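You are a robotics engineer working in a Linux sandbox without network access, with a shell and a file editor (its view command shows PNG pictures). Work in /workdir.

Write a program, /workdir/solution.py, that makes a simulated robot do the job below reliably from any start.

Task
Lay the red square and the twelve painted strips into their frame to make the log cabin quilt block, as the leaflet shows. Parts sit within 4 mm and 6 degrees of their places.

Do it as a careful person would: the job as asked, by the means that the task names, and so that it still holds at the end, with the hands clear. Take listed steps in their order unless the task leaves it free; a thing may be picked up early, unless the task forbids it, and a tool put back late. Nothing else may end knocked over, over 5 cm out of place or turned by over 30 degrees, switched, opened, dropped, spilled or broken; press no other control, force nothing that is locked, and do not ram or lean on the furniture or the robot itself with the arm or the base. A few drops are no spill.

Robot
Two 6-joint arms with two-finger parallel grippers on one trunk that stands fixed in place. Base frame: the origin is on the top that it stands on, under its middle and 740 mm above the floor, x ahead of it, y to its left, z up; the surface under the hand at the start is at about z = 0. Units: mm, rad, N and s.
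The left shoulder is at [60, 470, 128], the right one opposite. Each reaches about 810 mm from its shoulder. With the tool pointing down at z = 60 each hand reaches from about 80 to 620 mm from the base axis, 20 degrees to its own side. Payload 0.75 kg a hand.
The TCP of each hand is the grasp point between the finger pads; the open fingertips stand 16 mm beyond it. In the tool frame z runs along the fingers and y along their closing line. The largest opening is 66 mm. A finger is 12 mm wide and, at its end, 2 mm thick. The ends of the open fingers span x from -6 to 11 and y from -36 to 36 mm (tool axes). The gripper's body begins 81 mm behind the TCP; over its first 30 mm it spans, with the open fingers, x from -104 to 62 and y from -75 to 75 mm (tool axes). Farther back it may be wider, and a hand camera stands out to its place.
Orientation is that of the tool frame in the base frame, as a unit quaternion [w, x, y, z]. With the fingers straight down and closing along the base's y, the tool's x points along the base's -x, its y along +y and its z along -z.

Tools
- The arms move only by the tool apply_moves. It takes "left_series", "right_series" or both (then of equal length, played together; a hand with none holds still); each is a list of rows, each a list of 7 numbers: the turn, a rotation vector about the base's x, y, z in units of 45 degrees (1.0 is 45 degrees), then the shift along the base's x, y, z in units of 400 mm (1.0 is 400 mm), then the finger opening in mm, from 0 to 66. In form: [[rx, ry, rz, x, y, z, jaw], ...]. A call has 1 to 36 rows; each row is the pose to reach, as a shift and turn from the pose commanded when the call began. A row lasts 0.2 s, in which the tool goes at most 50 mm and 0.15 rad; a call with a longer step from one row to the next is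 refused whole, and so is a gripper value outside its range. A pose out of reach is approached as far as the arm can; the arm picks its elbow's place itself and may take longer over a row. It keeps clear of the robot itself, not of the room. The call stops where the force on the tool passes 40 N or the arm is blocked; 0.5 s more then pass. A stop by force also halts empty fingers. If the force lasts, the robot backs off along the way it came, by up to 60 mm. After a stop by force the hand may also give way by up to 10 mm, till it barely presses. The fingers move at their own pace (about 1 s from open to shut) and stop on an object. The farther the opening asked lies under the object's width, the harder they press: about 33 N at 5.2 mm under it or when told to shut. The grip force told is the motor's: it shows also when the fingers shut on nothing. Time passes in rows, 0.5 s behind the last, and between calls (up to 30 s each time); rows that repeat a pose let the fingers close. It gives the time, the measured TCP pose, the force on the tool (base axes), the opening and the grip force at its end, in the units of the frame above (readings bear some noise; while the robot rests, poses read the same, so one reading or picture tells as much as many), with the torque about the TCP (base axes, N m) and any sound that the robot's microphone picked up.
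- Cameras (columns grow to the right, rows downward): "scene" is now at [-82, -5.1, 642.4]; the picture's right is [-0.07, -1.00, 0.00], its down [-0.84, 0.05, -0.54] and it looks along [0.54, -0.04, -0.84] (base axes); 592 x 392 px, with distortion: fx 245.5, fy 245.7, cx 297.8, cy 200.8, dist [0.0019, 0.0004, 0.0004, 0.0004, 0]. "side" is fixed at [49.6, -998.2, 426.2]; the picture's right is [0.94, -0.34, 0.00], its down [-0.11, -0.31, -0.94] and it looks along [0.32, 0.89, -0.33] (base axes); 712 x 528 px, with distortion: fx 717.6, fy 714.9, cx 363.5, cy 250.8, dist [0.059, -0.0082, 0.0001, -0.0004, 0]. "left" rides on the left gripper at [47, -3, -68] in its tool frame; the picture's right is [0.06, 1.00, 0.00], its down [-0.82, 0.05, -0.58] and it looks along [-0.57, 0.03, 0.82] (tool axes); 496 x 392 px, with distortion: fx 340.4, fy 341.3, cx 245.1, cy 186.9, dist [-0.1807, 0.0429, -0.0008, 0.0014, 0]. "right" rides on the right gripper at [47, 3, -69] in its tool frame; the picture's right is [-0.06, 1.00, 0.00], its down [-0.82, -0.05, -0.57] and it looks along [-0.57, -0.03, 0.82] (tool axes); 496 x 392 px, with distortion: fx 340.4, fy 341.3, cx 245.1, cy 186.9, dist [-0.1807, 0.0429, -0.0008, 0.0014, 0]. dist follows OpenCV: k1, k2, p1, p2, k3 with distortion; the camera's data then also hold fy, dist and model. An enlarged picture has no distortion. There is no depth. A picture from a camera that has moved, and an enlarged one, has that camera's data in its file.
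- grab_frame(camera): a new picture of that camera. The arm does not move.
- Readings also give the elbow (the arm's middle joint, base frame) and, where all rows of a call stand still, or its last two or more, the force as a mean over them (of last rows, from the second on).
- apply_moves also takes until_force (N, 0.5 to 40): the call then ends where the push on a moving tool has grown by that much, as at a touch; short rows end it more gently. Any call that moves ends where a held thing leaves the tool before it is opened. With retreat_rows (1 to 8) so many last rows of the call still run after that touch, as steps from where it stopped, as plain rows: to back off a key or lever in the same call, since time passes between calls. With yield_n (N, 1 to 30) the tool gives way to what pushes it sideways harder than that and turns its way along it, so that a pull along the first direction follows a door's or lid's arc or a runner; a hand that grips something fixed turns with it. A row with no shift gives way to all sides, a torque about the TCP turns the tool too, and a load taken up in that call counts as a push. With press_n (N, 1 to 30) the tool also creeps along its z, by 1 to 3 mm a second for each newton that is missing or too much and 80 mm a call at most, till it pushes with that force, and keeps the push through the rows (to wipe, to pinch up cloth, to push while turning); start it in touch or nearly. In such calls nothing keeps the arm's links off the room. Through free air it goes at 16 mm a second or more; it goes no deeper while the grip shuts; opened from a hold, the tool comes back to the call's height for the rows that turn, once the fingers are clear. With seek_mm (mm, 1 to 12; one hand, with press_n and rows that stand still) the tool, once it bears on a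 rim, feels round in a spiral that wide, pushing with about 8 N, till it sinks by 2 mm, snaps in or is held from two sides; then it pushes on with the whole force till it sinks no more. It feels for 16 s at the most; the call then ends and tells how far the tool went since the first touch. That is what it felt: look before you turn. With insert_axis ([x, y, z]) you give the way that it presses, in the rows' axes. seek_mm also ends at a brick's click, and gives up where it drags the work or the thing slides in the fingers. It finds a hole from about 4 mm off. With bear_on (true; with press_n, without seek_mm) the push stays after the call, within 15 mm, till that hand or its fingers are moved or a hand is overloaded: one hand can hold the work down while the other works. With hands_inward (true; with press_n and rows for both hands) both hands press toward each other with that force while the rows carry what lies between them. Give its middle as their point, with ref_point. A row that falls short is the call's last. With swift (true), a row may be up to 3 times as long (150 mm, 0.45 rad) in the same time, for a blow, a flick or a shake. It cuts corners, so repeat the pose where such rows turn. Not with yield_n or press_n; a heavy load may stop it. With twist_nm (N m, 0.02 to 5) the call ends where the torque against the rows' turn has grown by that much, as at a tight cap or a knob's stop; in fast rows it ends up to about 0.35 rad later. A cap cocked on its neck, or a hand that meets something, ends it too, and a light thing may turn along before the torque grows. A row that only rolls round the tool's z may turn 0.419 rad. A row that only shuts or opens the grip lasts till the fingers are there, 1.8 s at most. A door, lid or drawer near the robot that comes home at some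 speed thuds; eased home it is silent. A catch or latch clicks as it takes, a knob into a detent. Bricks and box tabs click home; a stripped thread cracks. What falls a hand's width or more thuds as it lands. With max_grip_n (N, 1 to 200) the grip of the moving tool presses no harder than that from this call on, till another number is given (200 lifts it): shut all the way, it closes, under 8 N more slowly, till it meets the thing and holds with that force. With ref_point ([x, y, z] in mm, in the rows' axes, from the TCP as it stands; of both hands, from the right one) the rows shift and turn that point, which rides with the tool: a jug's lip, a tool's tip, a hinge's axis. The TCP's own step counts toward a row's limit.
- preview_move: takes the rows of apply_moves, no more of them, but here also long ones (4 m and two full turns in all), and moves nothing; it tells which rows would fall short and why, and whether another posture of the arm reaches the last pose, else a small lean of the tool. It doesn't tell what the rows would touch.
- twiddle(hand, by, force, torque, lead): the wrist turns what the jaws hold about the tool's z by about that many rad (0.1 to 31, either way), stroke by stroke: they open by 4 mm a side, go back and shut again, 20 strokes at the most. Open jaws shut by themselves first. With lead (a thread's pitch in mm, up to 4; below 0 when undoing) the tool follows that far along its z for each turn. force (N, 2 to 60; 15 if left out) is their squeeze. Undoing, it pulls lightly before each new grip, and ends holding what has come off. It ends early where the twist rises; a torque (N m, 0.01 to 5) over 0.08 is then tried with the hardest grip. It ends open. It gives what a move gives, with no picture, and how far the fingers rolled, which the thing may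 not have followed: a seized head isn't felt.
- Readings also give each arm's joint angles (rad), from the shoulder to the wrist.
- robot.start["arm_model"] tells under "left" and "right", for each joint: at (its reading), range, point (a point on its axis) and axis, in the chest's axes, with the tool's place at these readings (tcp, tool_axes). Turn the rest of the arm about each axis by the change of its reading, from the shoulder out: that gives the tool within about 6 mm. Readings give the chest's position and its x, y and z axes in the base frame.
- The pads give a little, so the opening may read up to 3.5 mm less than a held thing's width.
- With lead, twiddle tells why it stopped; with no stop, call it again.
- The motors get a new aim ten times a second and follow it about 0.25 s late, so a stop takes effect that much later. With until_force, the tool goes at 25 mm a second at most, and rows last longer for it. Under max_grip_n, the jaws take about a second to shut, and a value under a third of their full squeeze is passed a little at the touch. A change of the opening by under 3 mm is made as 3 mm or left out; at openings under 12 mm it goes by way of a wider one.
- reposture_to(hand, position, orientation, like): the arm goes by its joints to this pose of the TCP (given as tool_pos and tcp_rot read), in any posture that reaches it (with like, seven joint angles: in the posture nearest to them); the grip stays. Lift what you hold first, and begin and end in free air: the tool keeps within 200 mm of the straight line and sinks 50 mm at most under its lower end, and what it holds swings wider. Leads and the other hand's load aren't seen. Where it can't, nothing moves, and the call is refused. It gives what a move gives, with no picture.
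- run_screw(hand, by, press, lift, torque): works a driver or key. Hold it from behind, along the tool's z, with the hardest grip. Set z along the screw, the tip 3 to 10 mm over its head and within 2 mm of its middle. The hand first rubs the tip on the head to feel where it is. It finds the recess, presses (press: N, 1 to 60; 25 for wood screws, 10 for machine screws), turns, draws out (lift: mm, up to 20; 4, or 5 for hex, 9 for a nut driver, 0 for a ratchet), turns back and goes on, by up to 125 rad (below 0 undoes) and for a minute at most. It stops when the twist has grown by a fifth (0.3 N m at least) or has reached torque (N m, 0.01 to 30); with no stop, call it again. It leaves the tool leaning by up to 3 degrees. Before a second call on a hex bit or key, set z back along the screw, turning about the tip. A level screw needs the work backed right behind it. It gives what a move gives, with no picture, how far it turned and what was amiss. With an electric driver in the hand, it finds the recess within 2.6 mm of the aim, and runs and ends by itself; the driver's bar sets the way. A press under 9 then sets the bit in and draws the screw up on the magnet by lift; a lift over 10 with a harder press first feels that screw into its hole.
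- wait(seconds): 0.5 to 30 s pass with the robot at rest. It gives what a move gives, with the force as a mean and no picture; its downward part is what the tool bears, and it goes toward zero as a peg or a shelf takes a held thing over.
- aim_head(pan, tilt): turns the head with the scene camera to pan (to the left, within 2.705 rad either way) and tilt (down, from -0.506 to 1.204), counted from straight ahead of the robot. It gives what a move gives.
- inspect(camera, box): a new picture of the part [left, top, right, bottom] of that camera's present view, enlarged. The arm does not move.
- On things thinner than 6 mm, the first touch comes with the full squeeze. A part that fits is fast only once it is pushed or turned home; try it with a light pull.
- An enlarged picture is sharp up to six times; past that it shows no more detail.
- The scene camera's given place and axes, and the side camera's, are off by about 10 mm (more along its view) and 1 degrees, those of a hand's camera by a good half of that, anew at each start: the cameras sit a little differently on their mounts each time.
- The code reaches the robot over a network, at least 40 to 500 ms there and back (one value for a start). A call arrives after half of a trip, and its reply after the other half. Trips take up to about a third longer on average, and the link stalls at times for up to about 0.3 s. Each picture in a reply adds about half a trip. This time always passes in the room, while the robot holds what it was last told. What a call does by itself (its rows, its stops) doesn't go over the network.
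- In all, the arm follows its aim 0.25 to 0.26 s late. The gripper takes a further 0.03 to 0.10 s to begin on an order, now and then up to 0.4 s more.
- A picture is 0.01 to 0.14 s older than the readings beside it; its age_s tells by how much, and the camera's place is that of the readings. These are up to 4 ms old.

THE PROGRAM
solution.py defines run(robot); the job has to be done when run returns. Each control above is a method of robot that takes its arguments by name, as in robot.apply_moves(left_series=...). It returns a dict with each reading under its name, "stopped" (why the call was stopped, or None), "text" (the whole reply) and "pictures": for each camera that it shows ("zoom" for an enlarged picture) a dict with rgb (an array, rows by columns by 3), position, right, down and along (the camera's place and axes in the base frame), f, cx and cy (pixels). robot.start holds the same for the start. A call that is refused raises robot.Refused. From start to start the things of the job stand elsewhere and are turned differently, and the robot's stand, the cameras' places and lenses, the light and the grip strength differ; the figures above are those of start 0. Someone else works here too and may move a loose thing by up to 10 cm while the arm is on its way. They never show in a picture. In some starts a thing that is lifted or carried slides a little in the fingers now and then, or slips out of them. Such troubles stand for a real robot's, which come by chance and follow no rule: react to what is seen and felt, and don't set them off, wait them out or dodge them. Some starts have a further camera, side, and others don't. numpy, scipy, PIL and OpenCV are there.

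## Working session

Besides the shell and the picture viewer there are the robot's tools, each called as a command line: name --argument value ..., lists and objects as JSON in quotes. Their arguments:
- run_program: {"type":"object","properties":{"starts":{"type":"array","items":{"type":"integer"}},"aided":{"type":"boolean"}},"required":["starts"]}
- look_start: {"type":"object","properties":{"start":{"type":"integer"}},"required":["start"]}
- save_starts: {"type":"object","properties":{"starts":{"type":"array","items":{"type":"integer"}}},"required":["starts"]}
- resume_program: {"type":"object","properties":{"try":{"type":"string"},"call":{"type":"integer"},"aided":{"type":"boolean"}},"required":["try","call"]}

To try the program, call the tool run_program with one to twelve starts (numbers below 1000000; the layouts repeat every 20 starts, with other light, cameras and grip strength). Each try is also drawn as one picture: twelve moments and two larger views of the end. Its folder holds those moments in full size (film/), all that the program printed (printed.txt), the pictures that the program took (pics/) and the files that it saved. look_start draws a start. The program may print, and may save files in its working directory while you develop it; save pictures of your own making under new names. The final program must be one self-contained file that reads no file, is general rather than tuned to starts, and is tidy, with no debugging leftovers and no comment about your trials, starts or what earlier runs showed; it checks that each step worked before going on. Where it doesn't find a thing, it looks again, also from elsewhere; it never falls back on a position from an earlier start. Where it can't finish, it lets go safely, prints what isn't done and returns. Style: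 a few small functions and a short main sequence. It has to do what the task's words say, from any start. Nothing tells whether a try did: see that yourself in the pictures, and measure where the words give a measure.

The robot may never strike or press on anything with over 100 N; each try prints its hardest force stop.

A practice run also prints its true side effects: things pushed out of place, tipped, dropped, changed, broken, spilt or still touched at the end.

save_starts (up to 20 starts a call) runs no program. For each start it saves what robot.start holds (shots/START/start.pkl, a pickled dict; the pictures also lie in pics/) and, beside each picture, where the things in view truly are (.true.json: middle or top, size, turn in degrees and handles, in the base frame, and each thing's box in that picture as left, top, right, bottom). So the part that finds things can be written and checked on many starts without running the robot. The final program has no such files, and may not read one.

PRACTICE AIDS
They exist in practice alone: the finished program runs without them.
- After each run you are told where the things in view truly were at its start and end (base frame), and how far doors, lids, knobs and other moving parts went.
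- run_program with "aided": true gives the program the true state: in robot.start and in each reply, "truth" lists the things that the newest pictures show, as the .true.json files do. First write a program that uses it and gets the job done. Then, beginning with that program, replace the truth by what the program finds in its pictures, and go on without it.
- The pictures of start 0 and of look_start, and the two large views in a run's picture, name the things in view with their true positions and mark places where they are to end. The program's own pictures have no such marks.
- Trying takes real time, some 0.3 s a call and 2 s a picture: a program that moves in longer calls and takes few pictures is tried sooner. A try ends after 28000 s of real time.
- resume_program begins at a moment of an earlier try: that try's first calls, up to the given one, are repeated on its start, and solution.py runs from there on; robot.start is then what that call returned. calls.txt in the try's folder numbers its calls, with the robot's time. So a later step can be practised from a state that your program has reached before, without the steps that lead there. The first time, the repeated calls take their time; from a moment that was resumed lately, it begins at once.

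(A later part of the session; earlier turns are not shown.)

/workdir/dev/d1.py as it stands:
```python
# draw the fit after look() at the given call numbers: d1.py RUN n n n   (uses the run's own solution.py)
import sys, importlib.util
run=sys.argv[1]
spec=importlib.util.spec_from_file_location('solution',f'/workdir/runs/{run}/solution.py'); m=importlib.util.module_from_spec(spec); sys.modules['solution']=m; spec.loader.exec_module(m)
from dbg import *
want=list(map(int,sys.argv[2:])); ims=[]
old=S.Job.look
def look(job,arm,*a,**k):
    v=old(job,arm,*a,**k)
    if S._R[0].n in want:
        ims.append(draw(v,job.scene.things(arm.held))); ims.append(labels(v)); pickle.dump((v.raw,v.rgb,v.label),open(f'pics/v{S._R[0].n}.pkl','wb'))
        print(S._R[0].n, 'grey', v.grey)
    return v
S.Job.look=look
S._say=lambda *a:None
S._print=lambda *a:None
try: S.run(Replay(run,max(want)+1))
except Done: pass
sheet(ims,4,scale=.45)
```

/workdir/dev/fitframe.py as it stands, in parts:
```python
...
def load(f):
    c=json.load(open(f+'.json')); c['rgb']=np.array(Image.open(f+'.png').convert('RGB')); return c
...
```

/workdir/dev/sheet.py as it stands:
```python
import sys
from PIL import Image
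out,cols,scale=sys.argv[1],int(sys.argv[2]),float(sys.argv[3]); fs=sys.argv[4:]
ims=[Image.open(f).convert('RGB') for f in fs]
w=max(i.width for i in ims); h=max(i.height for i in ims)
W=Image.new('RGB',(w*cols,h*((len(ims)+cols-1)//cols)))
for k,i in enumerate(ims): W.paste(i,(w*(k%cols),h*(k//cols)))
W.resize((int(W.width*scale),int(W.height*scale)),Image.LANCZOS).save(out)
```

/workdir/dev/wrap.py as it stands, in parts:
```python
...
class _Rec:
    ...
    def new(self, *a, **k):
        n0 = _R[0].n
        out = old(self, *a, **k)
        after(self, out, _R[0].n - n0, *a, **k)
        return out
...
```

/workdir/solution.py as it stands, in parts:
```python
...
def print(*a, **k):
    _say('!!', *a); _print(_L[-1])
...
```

View /workdir/pics/a.png

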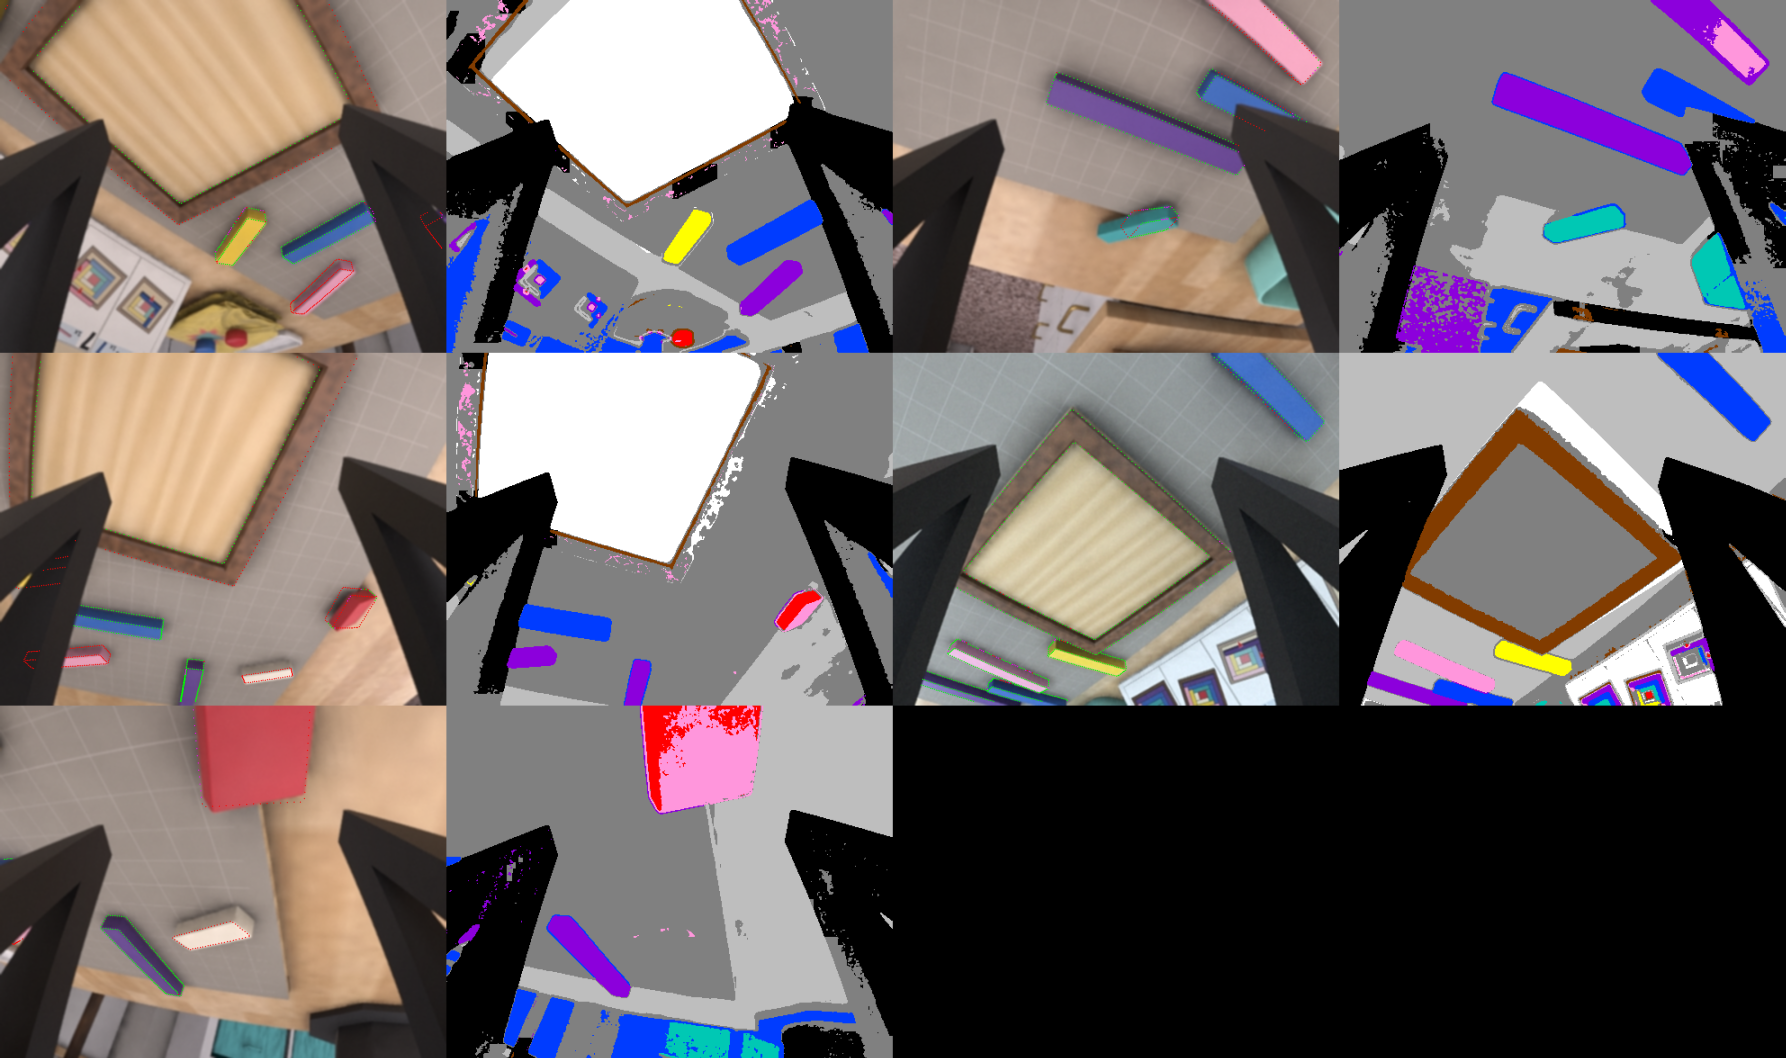

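```bash
cd /workdir; grep -v survey runs/012_start0/log.txt | sed -n '8,60p' | cut -c1-230; echo; grep -v survey runs/012_start1/log.txt | grep -B3 '!!' | cut -c1-260; grep BLOCK runs/012_start1/log.txt | tail -3; grep BLOCK runs/012_start0/log.txt | tail -1; tail -1 runs/012_start?/log.txt
```

```text
[27] sight left True at [289.4 229.9 74.1] innov [0.1 0.9 0.2 0.2 -0.1 -0. ] fix [0. 0.2 0. 0.1 -0. -0. ] red s:60/1.00 lcre:19/1.00 sblu:21/1.00 spin:4/0.57 spur:46/0.96
[29] sight left True at [293.1 225.8 37. ] innov [0. -0. -0.2 -0. 0. 0. ] fix [-0. 0. -0.1 0. 0. 0. ] red s:60/1.00 lcre:7/1.00 spin:2/1.00 spur:15/1.00
[30] move left [288.5 229.2 21.7] n 1 err [0.5 -0.6 0. -0.3 -0.1 0.4] F3
[31] jaw 0 42.6
[32] PICKED left red s [283.6 233.7 20.5] -42.2 tilt 0 m1.00 grip [6.6 0. 1.2] lean -20 roll 0 hold [6.6 0. 1.1]
[34] sight left True at [398.9 -86. 76. ] innov [1.2 -1.4 0.5 -0.1 0.2 -0.1] fix [0.1 -0.2 -0.1 -0.1 0. -0.1] frame:116/0.94 syel:0/0.00
[34] hold [7.3 0. 1. ] rot [-0. -19.7 0. ] m 58/0.97 w 42.6
[36] sight left True at [396.1 -83.5 52.8] innov [0.1 -0.1 0.1 -0. 0.1 -0.1] fix [-0. -0. 0. -0. 0. -0.1] frame:80/0.90 syel:0/0.00
[36] hold [7.3 0. 1. ] rot [-0. -19.6 0. ] m 57/0.95 w 42.6
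[39] move left [397. -83.3 34.5] n 3 err [0.5 -0.3 -0.1 -0.1 -0.4 -0.2] F0
[40] jaw 47.1 47.5
[44] BLOCK frame [396.9 -90.4 24. ] 0.5 tilt 0 m0.99 red(-0.5,-0.7,-0d m93)=0,-1
[46] sight right True at [303. -333.3 72.6] innov [-0.3 -0.7 -0.3 -0.3 -0.1 0.2] fix [-0. -0.3 -0.1 -0.2 -0. 0.1] frame:161/0.99 red s:60/0.95 scre:46/1.00 ltea:13/0.17 lyel:145/1.00 lblu:20/1.00 lpin:29/0.97
[48] sight right True at [303.4 -332.8 38.5] innov [-0.5 -1.1 -0.1 -0.2 0. 0. ] fix [-0.2 -0.5 -0.2 -0.2 0. 0. ] frame:74/0.96 scre:36/0.78 ltea:0/0.00 lyel:95/0.99 lblu:7/1.00 lpin:12/1.00
[49] move right [302.5 -332.8 21. ] n 1 err [-0.1 -0.7 -1. -0. -0.1 0.1] F2
[50] jaw 0 20.5
[51] PICKED right scre [302.5 -332.8 20.5] 87.2 tilt 0 m0.78 grip [0. 0. 0.5] lean 0 roll 0 hold [-1.1 0. -0.6]
[53] sight right True at [396.3 -129.6 74.5] innov [0.7 -0.6 0.1 0.2 0.1 -0.1] fix [0.1 -0. -0. 0.1 -0. -0. ] frame:69/0.96 red s:81/0.86 lpin:0/0.00
[53] hold [-0.8 -0. 2.3] rot [0. 0.7 0. ] m 50/0.91 w 20.5
[55] sight right True at [396.7 -129. 54.7] innov [-0.1 -0.1 0.5 0.2 0. 0. ] fix [-0.1 0.1 0.2 0.1 -0. 0. ] frame:59/0.95 red s:72/0.84
[55] hold [-0.9 -0. 2.6] rot [-0. 0.5 0. ] m 38/0.69 w 20.5
[56] move right [396.5 -129.3 41.3] n 1 err [0.2 0.3 -0.6 0.2 -0.2 0. ] F3
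[57] sight right True at [396.7 -128.7 40.7] innov [-0.1 0.4 0.2 0.2 0. 0. ] fix [-0.1 0.3 0.1 0.1 0. 0. ] frame:53/0.93 red s:55/0.71
[57] hold [-1. -0. 2.7] rot [-0. 0.7 0. ] m 45/0.87 w 20.5
[58] move right [396.5 -123.4 41.4] n 1 err [0. -0.2 -0.8 0. 0.1 -0.1] F0
[59] jaw 25.0 24.5
[63] BLOCK frame [396.8 -90.4 24. ] 0.5 tilt 0 m0.99 red(-0.4,-0.5,-0d m94)=0,-1 scre(-0.8,1.4,0d m77)=-1,1
[65] sight left True at [253.1 298.5 71.5] innov [-0.7 0.9 -0.5 0.1 0. 0. ] fix [-0.2 0.3 -0.1 0.1 0.1 0. ] frame:0/0.00 lcre:60/1.00 syel:43/0.84 sblu:95/0.98 spin:95/0.89 spur:111/0.97
[67] sight left True at [257. 298. 36.7] innov [-0.3 0. -0.1 0. 0.1 -0. ] fix [-0.1 0. -0.1 0. 0. -0. ] lcre:43/0.72 sblu:0/0.00 spin:12/0.71 spur:79/1.00
[68] move left [255.8 297.2 21. ] n 1 err [0.5 -0.2 1.2 -0. 0.1 -0.1] F3
[69] jaw 0 20.5
[70] PICKED left lcre [255.8 297.2 20.5] -16.1 tilt 0 m0.72 grip [0. 0. 0.5] lean 0 roll 0 hold [0.4 -0. 1.5]
[73] move left [135. -0.4 10. ] n 1 err [-1. 0.3 0.3 0. 0.1 -0.2] F2
[74] jaw 30.0 30.6
[79] sight right True at [133.8 -1.8 73.1] innov [-0.4 -0.5 0.6 -0. 0.1 0.1] fix [-0.2 -0.1 0.1 -0. 0.1 0. ] lcre:60/1.00 spur:13/1.00
[81] sight right False at [134.3 3.9 23.7] innov [0. 0. 0. 0. 0. 0.] fix [0. 0. 0. 0. 0. 0.] lcre:28/0.47
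[81] !! the long cream strip is not where it was
[87] BLOCK frame [396.9 -90.4 24. ] 0.5 tilt 0 m0.99 red(-0.4,-0.5,-1d m94)=0,-1 scre(-0.8,1.4,0d m75)=-1,1
[89] sight right True at [135.5 0.3 74.3] innov [-0.1 -0.4 -0.3 -0.1 0. 0. ] fix [-0.1 -0.1 -0.1 -0.1 0. 0. ] lcre:55/1.00 spur:20/0.95
[91] sight right False at [132.5 3.8 24.3] innov [0. 0. 0. 0. 0. 0.] fix [0. 0. 0. 0. 0. 0.] lcre:36/0.60
[91] !! the long cream strip is not where it was
[97] BLOCK frame [396.9 -90.4 24. ] 0.5 tilt 0 m0.99 red(-0.4,-0.5,-0d m94)=0,-1 scre(-0.8,1.4,0d m75)=-1,1
[99] sight right True at [133.9 0.2 73.4] innov [-0.1 -0.3 -0.1 -0.1 0. 0. ] fix [-0.1 -0.1 -0.1 -0.1 0. 0. ] lcre:54/1.00 spur:21/1.00
[101] sight right False at [134.1 3.8 23.3] innov [0. 0. 0. 0. 0. 0.] fix [0. 0. 0. 0. 0. 0.] lcre:31/0.52
[101] !! the long cream strip is not where it was
[107] BLOCK frame [396.9 -90.4 24. ] 0.5 tilt 0 m0.99 red(-0.4,-0.5,-0d m94)=0,-1 scre(-0.8,1.4,0d m75)=-1,1
[109] sight right True at [133.6 1.1 75.8] innov [-0.1 -0.3 -0.1 -0.1 0.1 0. ] fix [-0.1 -0.1 -0.1 -0.1 0. 0. ] lcre:51/1.00 spur:21/1.00
[111] sight right True at [132.9 2.3 23.1] innov [-0. -0.1 -0.4 -0.1 -0. -0. ] fix [-0. -0.1 -0.2 -0. 0. 0. ] lcre:52/0.87
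[112] move right [134.1 2.3 8. ] n 1 err [-0. 0.6 -0.1 -0. -0.1 0.1] F3
[113] jaw 0 20.5
[114] PICKED right lcre [134.1 2.3 7.5] 89.4 tilt 0 m0.87 grip [0. 0. 0.5] lean 0 roll 0 hold [-0.5 -0. -2.5]
[116] sight right True at [434.9 -101.8 73.9] innov [0. 0.8 0.1 0. -0. -0. ] fix [0.1 0.3 0. 0. -0. -0. ] frame:72/0.94 red s:44/0.88 scre:35/0.85 syel:60/0.95 sblu:107/0.97 spin:37/0.73
[116] hold [-0.1 0. -3.1] rot [0. 0.5 0. ] m 55/0.83 w 20.5

[25] sight left True at [275.6 86.7 158.3] innov [0.1 0.1 -0.3 -0.3 0.1 -0.1] fix [-0.1 -0. -0.1 -0. 0. -0. ] frame:236/1.00 scre:46/1.00 stea:95/0.95 ltea:0/0.00 lyel:5/1.00 lblu:39/0.58 lpin:6/0.50 lpur:6/0.86
[27] sight left True at [194.8 220. 76.1] innov [-0.7 1.1 -0.2 0.1 0.1 -0.2] fix [-0.3 0.2 -0.1 0.1 0.1 -0.1] frame:214/0.81 red s:83/0.98 scre:0/0.00 syel:2/0.33 sblu:0/0.00
[29] sight left True at [194.5 219.2 36.4] innov [-0.5 -0.2 -0.2 0. 0. -0.1] fix [-0.2 0. -0.1 0. 0. -0.1] frame:124/0.82 red s:0/0.00 syel:1/0.50
[29] !! the red square is not where it was
--
[73] BLOCK frame [306.1 35.6 24. ] 4.8 tilt 0 m0.99 red(0.6,0.9,-0d m94)=1,1 scre(-0.4,0.3,1d m97)=-1,0
[75] sight left True at [219.4 368.2 72.7] innov [0.1 0.2 -0.3 0. -0. -0. ] fix [0. 0.1 -0.1 0. -0. -0. ] lcre:50/1.00 spur:0/0.00
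[77] sight left False at [219.6 368.4 37.2] innov [0. 0. 0. 0. 0. 0.] fix [0. 0. 0. 0. 0. 0.] lcre:24/0.40 spur:5/1.00
[77] !! the long cream strip is not where it was
--
[292] PICKED left spur [481.5 377.2 20.5] -4.0 tilt 0 m0.92 grip [0. 0. 0.5] lean 0 roll 0 hold [-0.8 0. 0.1]
[294] sight left True at [307.3 118.7 73.4] innov [0.1 -0.3 -0. -0.1 -0. -0. ] fix [0.1 -0.3 -0. -0.1 -0. -0. ] frame:16/0.46 red s:24/0.51 scre:0/0.00 lcre:28/1.00 stea:34/0.89 ltea:8/1.00 lyel:10/0.59 sblu:18/0.67 lpin:5/0.56
[294] hold [0.7 -0. -2.3] rot [-0. 0.8 0. ] m 73/0.87 w 20.5
[294] !! the frame has moved
--
[312] PICKED left spur [134.3 2.1 7.5] 89.4 tilt 0 m1.00 grip [0. 0. 0.5] lean -0 roll 0 hold [-0.5 -0. -0.6]
[314] sight left True at [308.3 119.6 74.8] innov [-0.1 0.1 -0.1 -0. 0. -0. ] fix [-0.1 0.1 -0.1 0. 0. -0. ] frame:17/0.47 red s:26/0.70 scre:0/0.00 lcre:31/1.00 stea:38/0.93 ltea:80/0.98 lyel:12/0.80 sblu:19/0.76 lpin:5/0.56
[314] hold [0.1 -0. -0.7] rot [0. 0.4 0. ] m 69/0.82 w 20.5
[314] !! the frame has moved
[325] BLOCK frame [306.2 35.6 24. ] 4.8 tilt 0 m0.97 red(0.3,-0.3,-0d m89)=0,-0 scre(-0.2,-0.5,-0d m94)=0,-1 lcre(-0.5,-1.0,-1d m97)=-1,-1 stea(0.2,0.1,-0d m84)=-1,0 ltea(0.7,0.3,0d m98)=0,0 syel(0.3,-1.3,0d m97)=1,-1 lyel(-0.8,-1.6,-1d m100)=-1,-1 sblu(-0.5,2.0,-1d m81)=-1,2 lblu(1.4,4.1,0d m100)=1,4 spin(1.5,-0.2,-0d,z1,r0,p1 m98)=0,-1 lpin(-0.7,-0.5,-1d m100)=-2,-0
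[350] BLOCK frame [306.5 34.5 24. ] 4.5 tilt 0 m0.96 red(0.2,-0.8,0d m79)=0,-0 scre(-0.1,-0.0,0d m94)=-1,0 lcre(-0.0,-1.0,-1d m98)=0,0 stea(0.2,0.6,0d m90)=0,-1 ltea(-0.8,0.3,0d m95)=-1,0 syel(0.3,-0.4,0d m96)=-0,0 lyel(0.2,-1.7,-0d m99)=-0,-1 sblu(-0.5,0.2,0d m95)=-0,-1 lblu(-0.4,4.4,0d m99)=-1,4 spin(0.5,1.0,-0d m76)=0,0 lpin(0.6,-1.0,0d m100)=0,-1 spur(-7.7,-0.6,0d,z13,r23,p1 m99)=-2,1,z4t18
[380] BLOCK frame [306.3 34.6 24. ] 4.5 tilt 0 m0.96 red(-0.2,-0.9,0d m83)=0,-0 scre(-0.7,0.0,0d m96)=-1,0 lcre(0.2,-0.6,-0d m97)=0,0 stea(0.7,0.6,0d m96)=0,-1 ltea(0.1,-0.9,0d m86)=-1,-1 syel(-0.9,-0.4,0d m99)=-1,0 lyel(0.3,-0.7,-0d m94)=-0,0 sblu(1.0,-1.5,0d m93)=1,-1 lblu(-1.6,-0.5,1d m98)=-1,-1 spin(-1.2,1.0,0d m76)=-2,0 lpin(0.7,0.5,0d m100)=0,0 spur(-6.2,-0.7,0d,z13,r24,p1 m99)=0,0,z2t20 lpur(0.1,-0.5,0d m99)=0,-1
[373] BLOCK frame [396.9 -90.4 24. ] 0.4 tilt 0 m0.87 red(-0.7,-0.4,-0d m71)=0,0 scre(-0.5,-0.5,-0d m96)=0,0 lcre(0.2,-0.6,-0d m84)=0,0 stea(0.5,0.8,0d m95)=0,0 ltea(0.9,-0.6,1d m97)=0,-1 syel(-0.2,-0.2,-0d m100)=-1,0 lyel(0.3,-0.4,-0d m94)=0,0 sblu(-0.9,0.8,0d m92)=1,0 lblu(-0.4,-0.4,1d m95)=0,-1 spin(-0.6,0.1,-0d m100)=-1,0 lpin(0.7,0.5,0d m99)=0,1 spur(0.4,0.5,-0d m98)=1,0 lpur(0.4,0.1,0d m99)=0,0tail: option used in invalid context -- 1
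```

```bash
cd /workdir; python dev/d1.py 012_start0 81 101 67 55; cp pics/a.png pics/b.png; python dev/d1.py 012_start1 29 77 294 314; python - <<'E'
from PIL import Image
a,b=Image.open('/workdir/pics/b.png'),Image.open('/workdir/pics/a.png')
c=Image.new('RGB',(a.width,a.height+b.height)); c.paste(a,(0,0)); c.paste(b,(0,a.height)); c.save('/workdir/pics/a.png')
E
for i in 0 1; do tail -n 1 runs/012_start$i/log.txt; done
```

```text
55 grey [151.8 143.1 128.8]
67 grey [157.3 151.5 136.9]
81 grey [151.8 143.1 128.8]
29 grey [142.  137.9 124.1]
[373] cpu 41.369488728
[380] cpu 36.116365984
```

View /workdir/pics/a.png

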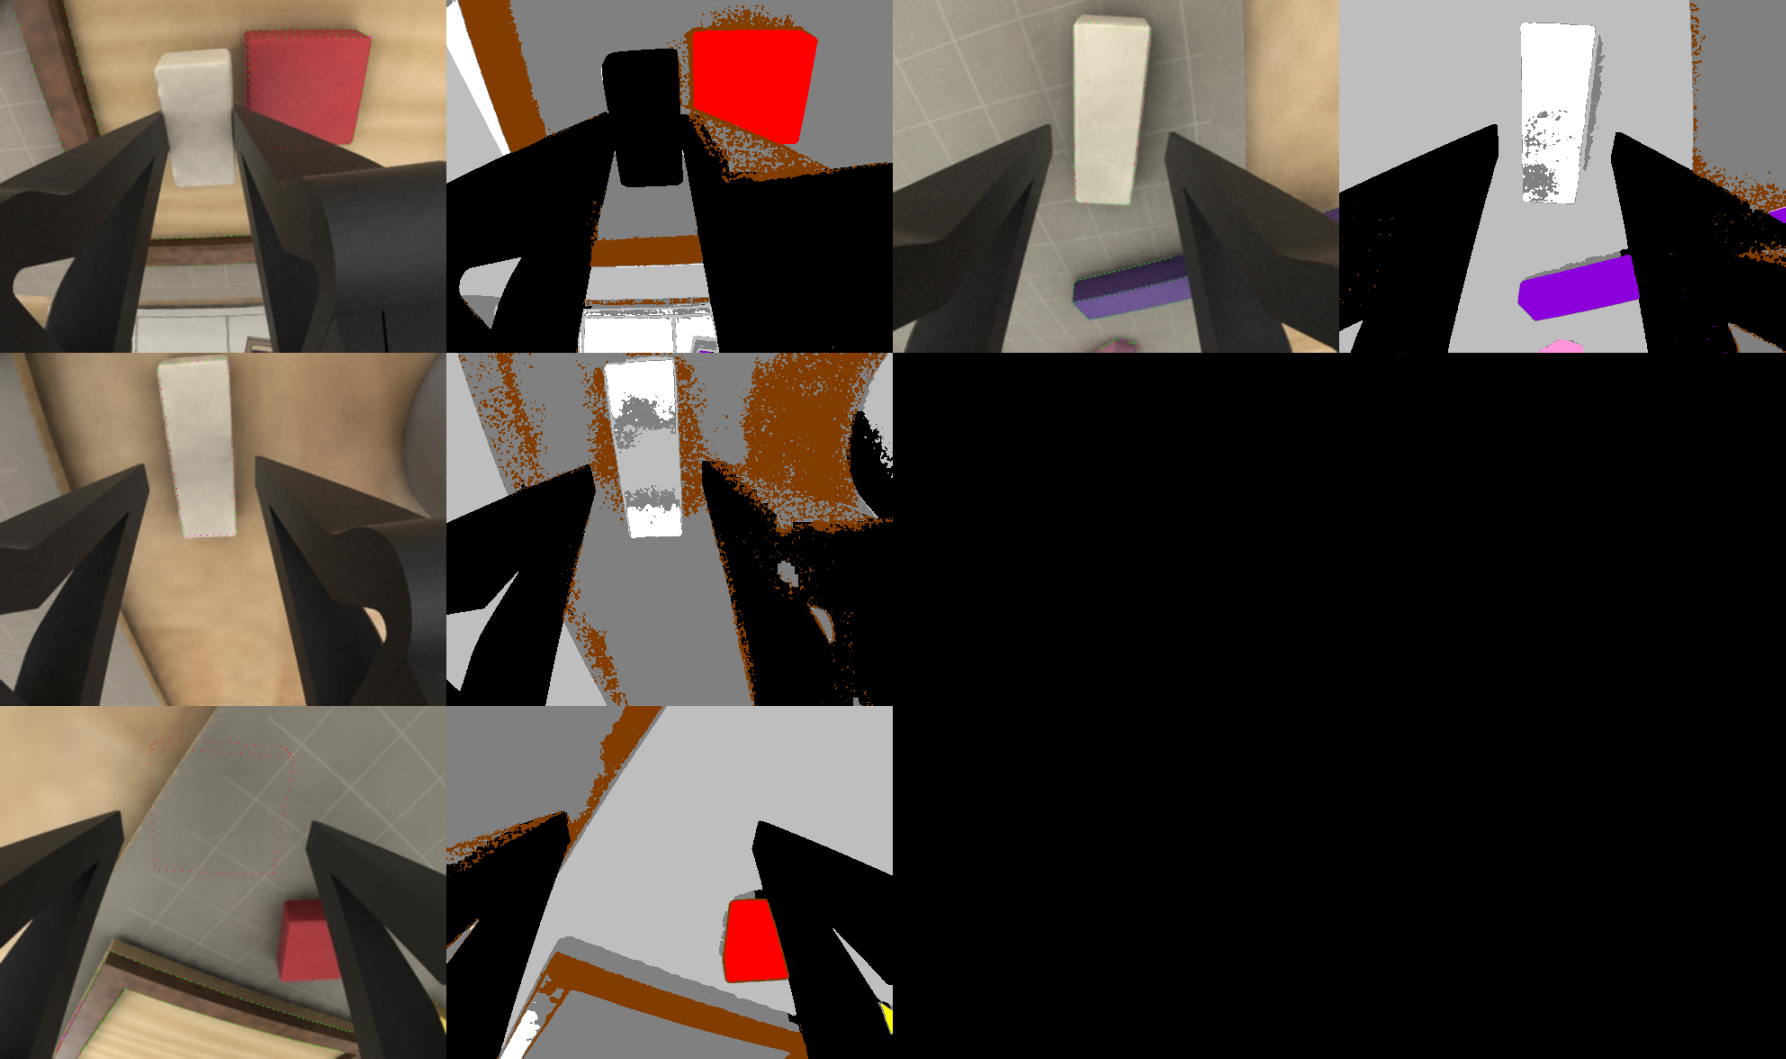

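```bash
cd /workdir; grep -v survey runs/012_start1/log.txt | awk -F'[][]' '$2>=326 && $2<=380' | cut -c1-200; echo; grep -v survey runs/012_start0/log.txt | awk -F'[][]' '$2>=325 && $2<=380' | grep -v sight| cut -c1-200
```

```text
[327] sight left True at [135.4 -1.8 74.8] innov [-0.1 -0.2 0.3 -0.1 0.1 -0. ] fix [-0.1 -0.1 0.2 -0.1 0. -0. ] frame:31/1.00 lblu:29/1.00 spin:0/0.00 spur:78/1.00 lpur:0/0.00
[329] sight left True at [134. 0.6 23.7] innov [-0.3 -0.1 -0.2 0. 0.1 -0. ] fix [-0.3 -0. -0.1 0. 0.1 -0. ] frame:10/1.00 spur:83/1.00
[330] move left [134.8 0.6 8. ] n 1 err [0.7 -0.7 -0. 0.2 -0. 0.6] F3
[331] jaw 0 20.5
[332] PICKED left spur [134.8 0.6 7.5] 89.6 tilt 0 m1.00 grip [0. 0. 0.5] lean -0 roll 0 hold [-1. -0. -1.]
[334] sight left True at [310. 119.2 75.3] innov [0.1 0.1 0.1 -0. -0.1 -0. ] fix [0.1 0.1 0.1 0. -0.1 -0. ] frame:18/0.51 red s:18/0.64 scre:0/0.00 lcre:34/0.97 stea:33/0.89 lyel:16/1.00 sblu:19/0.86 
[334] hold [-0.3 -0. -0.7] rot [0. 0.3 0. ] m 74/0.88 w 20.5
[336] sight left True at [308.4 119.9 50.7] innov [-0.1 -0.1 0.1 -0.1 0.1 0. ] fix [-0.1 -0.1 0.1 -0.1 0.1 0. ] frame:14/0.45 red s:17/0.63 lcre:11/1.00 stea:37/0.86 ltea:9/0.90 lyel:0/0.00 sblu:38/0.
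[336] hold [-0.4 -0. -1.3] rot [-0. 0.7 0. ] m 66/0.81 w 20.5
[337] move left [309.5 119.5 41.4] n 1 err [-0.1 0. -0.3 0.2 0.2 0.1] F2
[338] sight left True at [309.3 119.3 41. ] innov [-0.2 -0.3 -0. -0.1 0.1 -0. ] fix [-0.2 -0.3 -0. -0.1 0.1 -0. ] frame:14/0.45 red s:15/0.71 lcre:7/1.00 stea:38/0.93 ltea:7/0.88 lyel:0/0.00 sblu:35/0
[338] hold [-0.6 -0. -1.4] rot [0. 0.7 0. ] m 73/0.87 w 20.5
[342] move left [310.3 111.5 41.2] n 4 err [1. -0.1 0.7 -0.2 -0.1 0.3] F-2
[345] move left [310.2 113. 41.4] n 3 err [-1. 1.7 -0.3 0.1 0.2 0.2] F1
[346] jaw 25.0 24.5
[350] BLOCK frame [306.5 34.5 24. ] 4.5 tilt 0 m0.96 red(0.2,-0.8,0d m79)=0,-0 scre(-0.1,-0.0,0d m94)=-1,0 lcre(-0.0,-1.0,-1d m98)=0,0 stea(0.2,0.6,0d m90)=0,-1 ltea(-0.8,0.3,0d m95)=-1,0 syel(0.3,-0.
[352] sight right True at [483.8 -324.4 73.3] innov [-0. 0.1 0.3 0. -0. 0. ] fix [-0. 0.1 0.2 0. -0. 0. ] lpur:76/0.85
[354] sight right True at [491.9 -325.8 26.4] innov [-0.1 0. -0.4 0. 0.1 0. ] fix [-0.1 0. -0.3 0. 0. 0. ] lpur:79/0.92
[354] REPLAN right lpur [486.9 -325.6 20.5] 5.6 tilt 0 m0.88 grip [0. 0. 0.5] lean 0 roll 0 hold False
[357] sight right True at [487.6 -325.4 77.1] innov [0.1 0. 0.4 -0. -0.1 -0. ] fix [0.1 0. 0.3 0. -0.1 -0. ] lpur:85/0.99
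[359] sight right True at [483.1 -326.2 33.8] innov [-0.3 0. -0.4 0. 0.1 0. ] fix [-0.2 -0. -0.3 -0. 0.1 0. ] lpur:93/1.00
[362] move right [487.9 -325.8 21. ] n 3 err [-0.8 0.3 -1.4 -0.2 0. -0.4] F2
[363] jaw 0 20.5
[364] PICKED right lpur [487.9 -325.8 20.5] 5.6 tilt 0 m1.00 grip [0. 0. 0.5] lean 0 roll 0 hold [-2.1 0. -0.9]
[366] sight right True at [224.9 26.3 75. ] innov [0. 0.5 -0.1 0.1 -0. 0.1] fix [0. 0.4 -0.1 0.1 -0. 0.1] frame:24/0.67 red s:42/0.78 scre:19/0.95 lcre:15/1.00 stea:19/0.90 ltea:37/0.59 lyel:1/1.00 sb
[366] hold [-0.8 0. -1.8] rot [0. 0.2 -0. ] m 79/0.87 w 20.5
[368] sight right True at [222. 28.3 50.4] innov [-0.2 0.1 0. -0. -0. 0.1] fix [-0.2 0.1 0. -0. -0. 0.1] frame:27/0.79 red s:24/0.86 scre:7/0.54 lcre:0/0.00 stea:5/0.62 ltea:34/0.97 sblu:0/0.00 lblu:1
[368] hold [0.1 0. -2.8] rot [0. 0.4 -0. ] m 80/0.88 w 20.5
[369] move right [223.4 28.4 41.3] n 1 err [-0.2 -1.4 0.1 -0.1 -0. 0.4] F2
[370] sight right True at [223.2 27. 41.5] innov [-0.2 0.1 0.1 -0. -0. 0. ] fix [-0.2 0.1 0.1 -0. -0. 0. ] frame:21/0.72 red s:13/0.81 scre:10/0.91 stea:0/0.00 ltea:33/0.97 sblu:0/0.00 lblu:15/1.00 sp
[370] hold [1. -0. -3.2] rot [-0. 0.3 -0. ] m 78/0.88 w 20.5
[374] move right [231.3 29.9 40.9] n 4 err [-0.8 0.9 0.2 0.2 -0. 0.1] F0
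[375] move right [229.8 29.8 41.3] n 1 err [1. -0.3 -0.1 -0.2 0. 0.2] F-2
[376] jaw 25.0 24.5
[380] BLOCK frame [306.3 34.6 24. ] 4.5 tilt 0 m0.96 red(-0.2,-0.9,0d m83)=0,-0 scre(-0.7,0.0,0d m96)=-1,0 lcre(0.2,-0.6,-0d m97)=0,0 stea(0.7,0.6,0d m96)=0,-1 ltea(0.1,-0.9,0d m86)=-1,-1 syel(-0.9,-0
[380] cpu 36.116365984

[326] BLOCK frame [396.9 -90.4 24. ] 0.5 tilt 0 m0.99 red(-0.7,0.3,0d m79)=-1,1 scre(0.4,-1.2,0d m94)=1,-1 lcre(-1.0,-1.8,-0d m98)=-1,-1 stea(-1.0,0.5,-0d m94)=-1,1 ltea(1.3,1.0,1d m97)=1,1 syel(1.3,-
[331] move left [351.2 331.1 21.3] n 1 err [0.2 0.6 -0.5 0. -0.1 0.3] F3
[332] jaw 0 20.5
[333] PICKED left spur [351.2 331.1 20.5] 99.6 tilt 0 m0.99 grip [0. 0. 0.8] lean -10 roll 0 hold [-0.5 0. 0.3]
[335] hold [-0.6 0. -0.5] rot [-0. 10.3 -0. ] m 76/0.85 w 20.5
[337] hold [-0.9 0. -1.1] rot [-0. 10.6 0. ] m 60/0.76 w 20.5
[339] move left [406.9 -7. 42.1] n 2 err [0.4 0.8 -1.7 0.3 0.1 0.1] F-1
[340] hold [-1.1 -0. -1.2] rot [0. 10.6 0. ] m 70/0.82 w 20.5
[343] move left [407.3 -14.9 42. ] n 3 err [-0.5 0.9 -0.5 0.4 0. 0.1] F-4
[344] move left [407.3 -13.4 42.1] n 1 err [0.4 -0.5 -1.1 -0.2 0.1 0.1] F1
[345] jaw 25.0 24.5
[349] BLOCK frame [396.9 -90.5 24. ] 0.5 tilt 0 m0.88 red(-0.6,-0.6,-0d m76)=-1,0 scre(0.3,-0.4,-0d m96)=1,0 lcre(0.0,-1.7,-1d m97)=0,-1 stea(-0.7,-0.2,-1d m90)=-1,0 ltea(0.5,1.0,1d m99)=0,1 syel(1.2,
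[354] move right [416.5 -426.6 21. ] n 1 err [0. 0.6 -0.3 -0.2 -0.2 -0. ] F3
[355] jaw 0 20.5
[356] PICKED right lpur [416.5 -426.6 20.5] -0.7 tilt 0 m0.99 grip [0. 0. 0.5] lean 0 roll 0 hold [-0.5 -0. -0.2]
[358] hold [0.7 0. -1.9] rot [0. 0.2 0. ] m 78/0.86 w 20.5
[360] hold [1.8 0. -3.2] rot [0. 0.7 0. ] m 72/0.80 w 20.5
[362] move right [313.5 -88.9 41.4] n 2 err [-1. 0. -1.2 0.1 0.2 -0.3] F0
[363] hold [2.7 0. -3.6] rot [0. 0.6 0. ] m 71/0.79 w 20.5
[367] move right [321.4 -87.9 41. ] n 4 err [-0.8 -0.3 -0.1 -0.1 0.1 0.1] F-3
[368] move right [319.9 -87.9 41.3] n 1 err [-0.1 0.4 0.9 -0.1 -0.3 0.5] F-2
[369] jaw 25.0 24.5
[373] BLOCK frame [396.9 -90.4 24. ] 0.4 tilt 0 m0.87 red(-0.7,-0.4,-0d m71)=0,0 scre(-0.5,-0.5,-0d m96)=0,0 lcre(0.2,-0.6,-0d m84)=0,0 stea(0.5,0.8,0d m95)=0,0 ltea(0.9,-0.6,1d m97)=0,-1 syel(-0.2,-0
[373] cpu 41.369488728
```

```bash
cd /workdir; sed -i 's/^S._say=lambda \*a:None//' dev/d1.py; grep -n "grab_frame\|inspect" runs/012_start1/calls.txt | tail -n 14 | cut -c1-100; ls runs/012_start1/pics/*.png | tail -n 14
```

```text
327:327 592.8 s grab_frame
329:329 595.3 s grab_frame
334:334 606.1 s grab_frame
336:336 608.2 s grab_frame
338:338 610.1 s grab_frame
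350:350 628.5 s inspect
352:352 632.2 s grab_frame
354:354 634.5 s grab_frame
357:357 638.3 s grab_frame
359:359 640.6 s grab_frame
366:366 653.9 s grab_frame
368:368 656.0 s grab_frame
370:370 657.9 s grab_frame
380:380 674.8 s inspect
runs/012_start1/pics/369_left.png
runs/012_start1/pics/371_left.png
runs/012_start1/pics/377_left.png
runs/012_start1/pics/379_left.png
runs/012_start1/pics/381_left.png
runs/012_start1/pics/393_zoom.png
runs/012_start1/pics/395_right.png
runs/012_start1/pics/397_right.png
runs/012_start1/pics/401_right.png
runs/012_start1/pics/403_right.png
runs/012_start1/pics/410_right.png
runs/012_start1/pics/412_right.png
runs/012_start1/pics/414_right.png
runs/012_start1/pics/425_zoom.png
```

```bash
cd /workdir; ls -la --time-style=full-iso runs/012_start*/log.txt runs/012_start*/film.png runs/012_start*/solution.py solution.py| cut -c30-; python - <<'E'
import pickle
for r in ('012_start1','012_start0'):
    d=pickle.load(open(f'/workdir/runs/{r}/rec.pkl','rb'))
    tr={}
    for n,k,c in d['log']:
        for t in c.get('truth') or []:
            if 'long blue' in t['name']:
                s=(t['centre'],t['yaw'],t['tilt'])
                if tr.get('s')!=s: print(r,c.get('t'),s)
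                tr['s']=s
E
grep -v survey runs/012_start1/log.txt | awk -F'[][]' '$2>=205 && $2<=250' | grep -v sight | cut -c1-200
```

```text
508 1970-01-01 00:00:00.000000000 +0000 runs/012_start0/film.png
156 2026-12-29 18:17:08.957006701 +0000 runs/012_start0/log.txt
067 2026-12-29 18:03:49.150266765 +0000 runs/012_start0/solution.py
409 1970-01-01 00:00:00.000000000 +0000 runs/012_start1/film.png
717 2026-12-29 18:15:54.801590591 +0000 runs/012_start1/log.txt
067 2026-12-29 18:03:47.998892621 +0000 runs/012_start1/solution.py
361 1970-01-01 00:00:00.000000000 +0000 runs/012_start15/film.png
975 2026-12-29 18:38:23.826163618 +0000 runs/012_start15/log.txt
067 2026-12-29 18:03:50.324904985 +0000 runs/012_start15/solution.py
067 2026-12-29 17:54:51.331350921 +0000 solution.py
012_start1 4.2 ([341.0, -451.0, 11.0], -2.0, 90)
012_start1 386.8 ([341.0, -451.0, 71.0], -2.0, 90)
012_start1 390.9 ([95.0, -171.0, 70.0], -1.0, 41)
012_start1 392.9 ([95.0, -172.0, 22.0], -1.0, 40)
012_start1 394.6 ([94.0, -172.0, 12.0], -1.0, 40)
012_start1 395.8 ([94.0, -169.0, 11.0], -1.0, 26)
012_start1 397.7 ([94.0, -165.0, 8.0], -1.0, 0)
012_start1 419.0 ([94.0, -165.0, 76.0], -1.0, 0)
012_start1 424.2 ([255.0, 29.0, 74.0], 94.0, 0)
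012_start1 426.4 ([253.0, 31.0, 53.0], 95.0, 0)
012_start1 428.3 ([253.0, 30.0, 42.0], 95.0, 0)
012_start1 430.0 ([258.0, 33.0, 42.0], 94.0, 1)
012_start1 431.2 ([259.0, 32.0, 42.0], 94.0, 0)
012_start1 432.3 ([255.0, 31.0, 32.0], 95.0, 0)
012_start1 611.7 ([255.0, 30.0, 32.0], 95.0, 0)
012_start1 614.4 ([255.0, 28.0, 32.0], 94.0, 0)
012_start1 616.9 ([255.0, 28.0, 32.0], 95.0, 0)
012_start1 659.7 ([259.0, 28.0, 32.0], 94.0, 0)
012_start1 661.1 ([260.0, 28.0, 32.0], 94.0, 0)
012_start0 3.8 ([400.0, -375.0, 21.0], -167.0, 0)
012_start0 512.5 ([400.0, -373.0, 21.0], -167.0, 0)
012_start0 514.9 ([399.0, -373.0, 73.0], -167.0, 0)
012_start0 519.4 ([329.0, -91.0, 75.0], -90.0, 1)
012_start0 521.8 ([329.0, -88.0, 51.0], -90.0, 1)
012_start0 524.0 ([329.0, -88.0, 42.0], -90.0, 1)
012_start0 526.0 ([334.0, -89.0, 42.0], -90.0, 0)
012_start0 527.3 ([335.0, -89.0, 32.0], -90.0, 0)
012_start0 600.1 ([335.0, -88.0, 32.0], -90.0, 0)
012_start0 639.0 ([334.0, -88.0, 32.0], -90.0, 0)
012_start0 679.2 ([334.0, -91.0, 32.0], -90.0, 0)
012_start0 719.4 ([335.0, -90.0, 32.0], -90.0, 0)
012_start0 720.9 ([336.0, -90.0, 32.0], -90.0, 0)
[207] BLOCK frame [306.1 35.6 24. ] 4.8 tilt 0 m0.98 red(0.4,-1.1,0d m85)=0,-0 scre(-0.4,0.3,-0d m96)=-1,0 lcre(0.1,-0.3,0d m100)=-1,0 stea(-0.8,-0.4,-0d m90)=-1,-1 ltea(0.1,0.1,0d m99)=0,0 syel(1.0,0
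[214] move right [333.8 -450.4 16.2] n 3 err [-0.9 0. -0.3 0.2 0.2 0.2] F1
[215] jaw 0 13.8
[216] PICKED right lblu [333.9 -450.4 12.2] -2.1 tilt 90 m1.00 grip [0. 4. 0.] lean 0 roll -90 hold [-0.2 4.1 0. ]
[219] move right [84.8 -166.9 16.5] n 1 err [-0.5 0.6 -0.2 0.2 -0.4 -0. ] F4
[220] jaw 23.3 23.8
[224] REPLAN right lblu [86.3 -164.7 7.5] -0.8 tilt 0 m1.00 grip [0. 0. 0.8] lean -10 roll 0 hold False
[229] move right [86.3 -164.9 8. ] n 1 err [-1.2 0.2 -0.3 -0.3 -0.1 -0.1] F2
[230] jaw 0 20.5
[231] PICKED right lblu [86.3 -164.9 7.5] -0.7 tilt 0 m1.00 grip [0. 0. 0.5] lean 0 roll 0 hold [-1.3 -0. -0.3]
[233] hold [-1. 0. -0.1] rot [-0. -0.1 -0. ] m 60/0.79 w 20.5
[235] hold [-0.9 0. -0.5] rot [-0. 0.2 -0. ] m 66/0.87 w 20.5
[236] move right [245.2 29.8 41.3] n 1 err [0.5 -0.3 -0. -0.2 -0.1 0.4] F3
[237] hold [-0.7 0. -1. ] rot [0. 0.4 -0. ] m 66/0.87 w 20.5
[239] move right [251.2 30.5 40.8] n 2 err [-0.3 0.5 1.4 -0.1 -0. -0.2] F-1
[240] jaw 25.0 24.5
[244] BLOCK frame [306.1 35.6 24. ] 4.8 tilt 0 m0.98 red(0.4,-1.1,0d m90)=0,-0 scre(-0.4,0.3,0d m94)=-1,0 lcre(0.1,-0.3,0d m100)=-1,0 stea(-1.2,-0.3,0d m82)=-1,-1 ltea(0.1,0.3,1d m99)=0,0 syel(0.9,0.8
[249] move left [431.4 292.5 21. ] n 1 err [0.4 -0.1 -0.2 -0. -0.3 0.2] F2
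[250] jaw 0 20.5
```

```bash
cd /workdir; python dev/sheet.py pics/a.png 2 0.9 runs/012_start15/pics/007_scene.png runs/012_start15/pics/008_zoom.png runs/012_start15/pics/010_zoom.png runs/012_start0/pics/$(ls runs/012_start0/pics | grep zoom.png | tail -n 1)
```

```text
(no output)
```

View /workdir/pics/a.png

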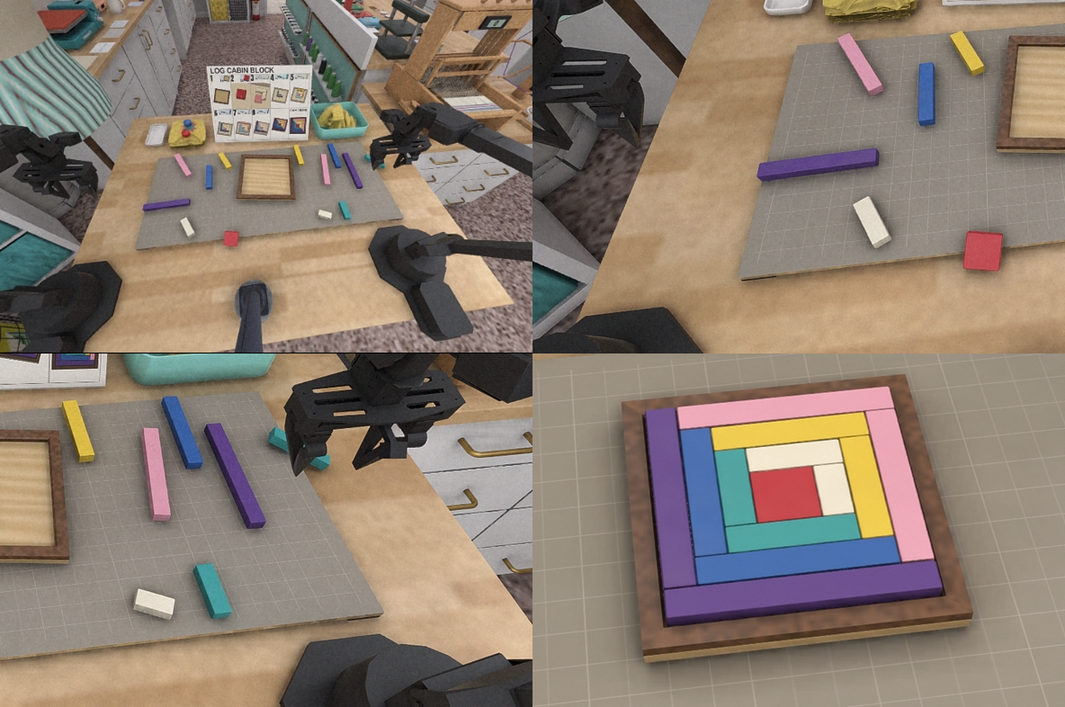

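```bash
cd /workdir; python - <<'E'
import json,glob,collections
seen=collections.defaultdict(set)
for f in glob.glob('shots/*/pics/*.true.json')+glob.glob('shots/*/*.true.json'):
    d=json.load(open(f))
    for t in (d if isinstance(d,list) else d.get('things',d.get('truth',[]))):
        if 'strip' in t['name'] or 'square' in t['name'] or 'frame' in t['name']: continue
        seen[t['name']].add((tuple(t.get('centre',t.get('top',()))),tuple(t.get('size',()))))
for k,v in seen.items(): print(k,list(v)[:4])
E
ls shots | head -30 | tr '\n' ' '; python dev/sheet.py pics/a.png 2 0.9 start0/pics/000_side.png runs/012_start1/pics/007_scene.png
```

```text
barn quilt project board [((375.0, -40.0, 7.0), (880.0, 380.0, 13.0)), ((375.0, 10.0, 7.0), (880.0, 380.0, 13.0)), ((377.0, -42.0, 7.0), (880.0, 380.0, 13.0)), ((373.0, -103.0, 7.0), (880.0, 380.0, 13.0))]
red cloth weight [((663.0, 238.0, 50.0), (36.0, 36.0, 20.0)), ((663.0, 288.0, 50.0), (36.0, 36.0, 20.0)), ((663.0, 338.0, 50.0), (36.0, 36.0, 20.0))]
log cabin leaflet [((692.0, -59.0, 133.0), (420.0, 193.0, 265.0)), ((738.0, -85.0, 133.0), (420.0, 193.0, 265.0)), ((690.0, -90.0, 133.0), (420.0, 193.0, 265.0)), ((737.0, -94.0, 133.0), (420.0, 193.0, 265.0))]
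0 1 10 11 12 13 14 15 16 17 18 19 2 3 4 5 6 7 8 9 Traceback (most recent call last):
  File "/workdir/dev/sheet.py", line 4, in <module>
    ims=[Image.open(f).convert('RGB') for f in fs]
         ~~~~~~~~~~^^^
    fp = builtins.open(filename, "rb")
FileNotFoundError: [Errno 2] No such file or directory: 'runs/012_start1/pics/007_scene.png'
```

View /workdir/pics/a.png

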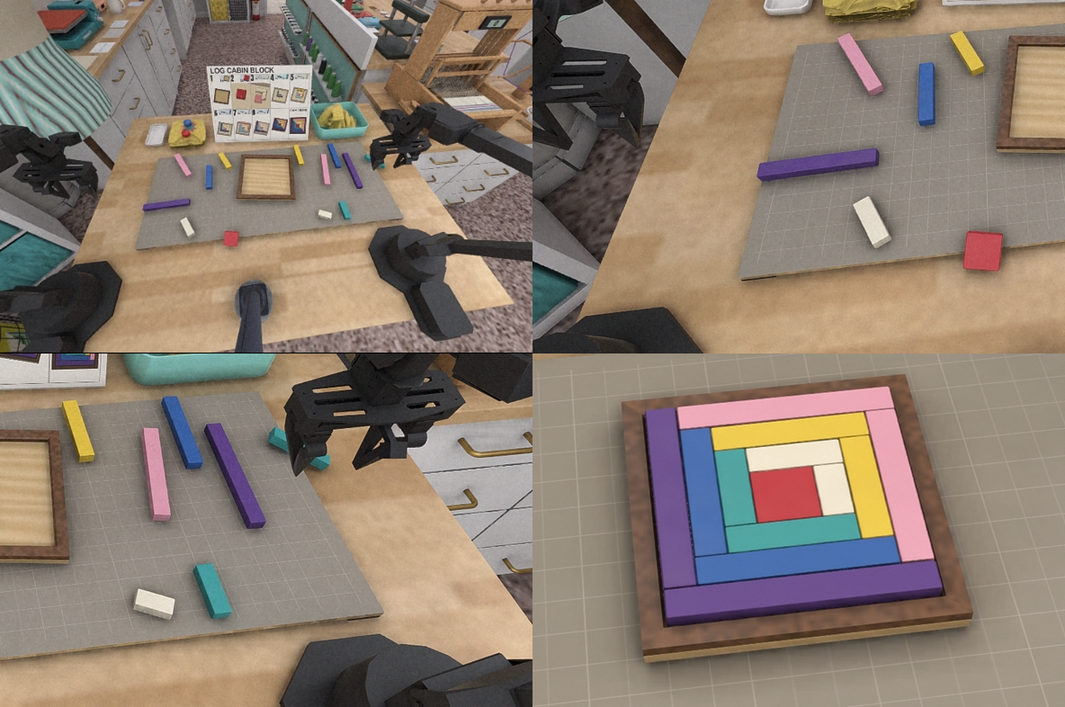

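```bash
cd /workdir; python dev/sheet.py pics/a.png 2 0.9 start0/pics/000_side.png $(ls runs/012_start1/pics/00[1-9]_scene.png | head -1)
```

```text
(no output)
```

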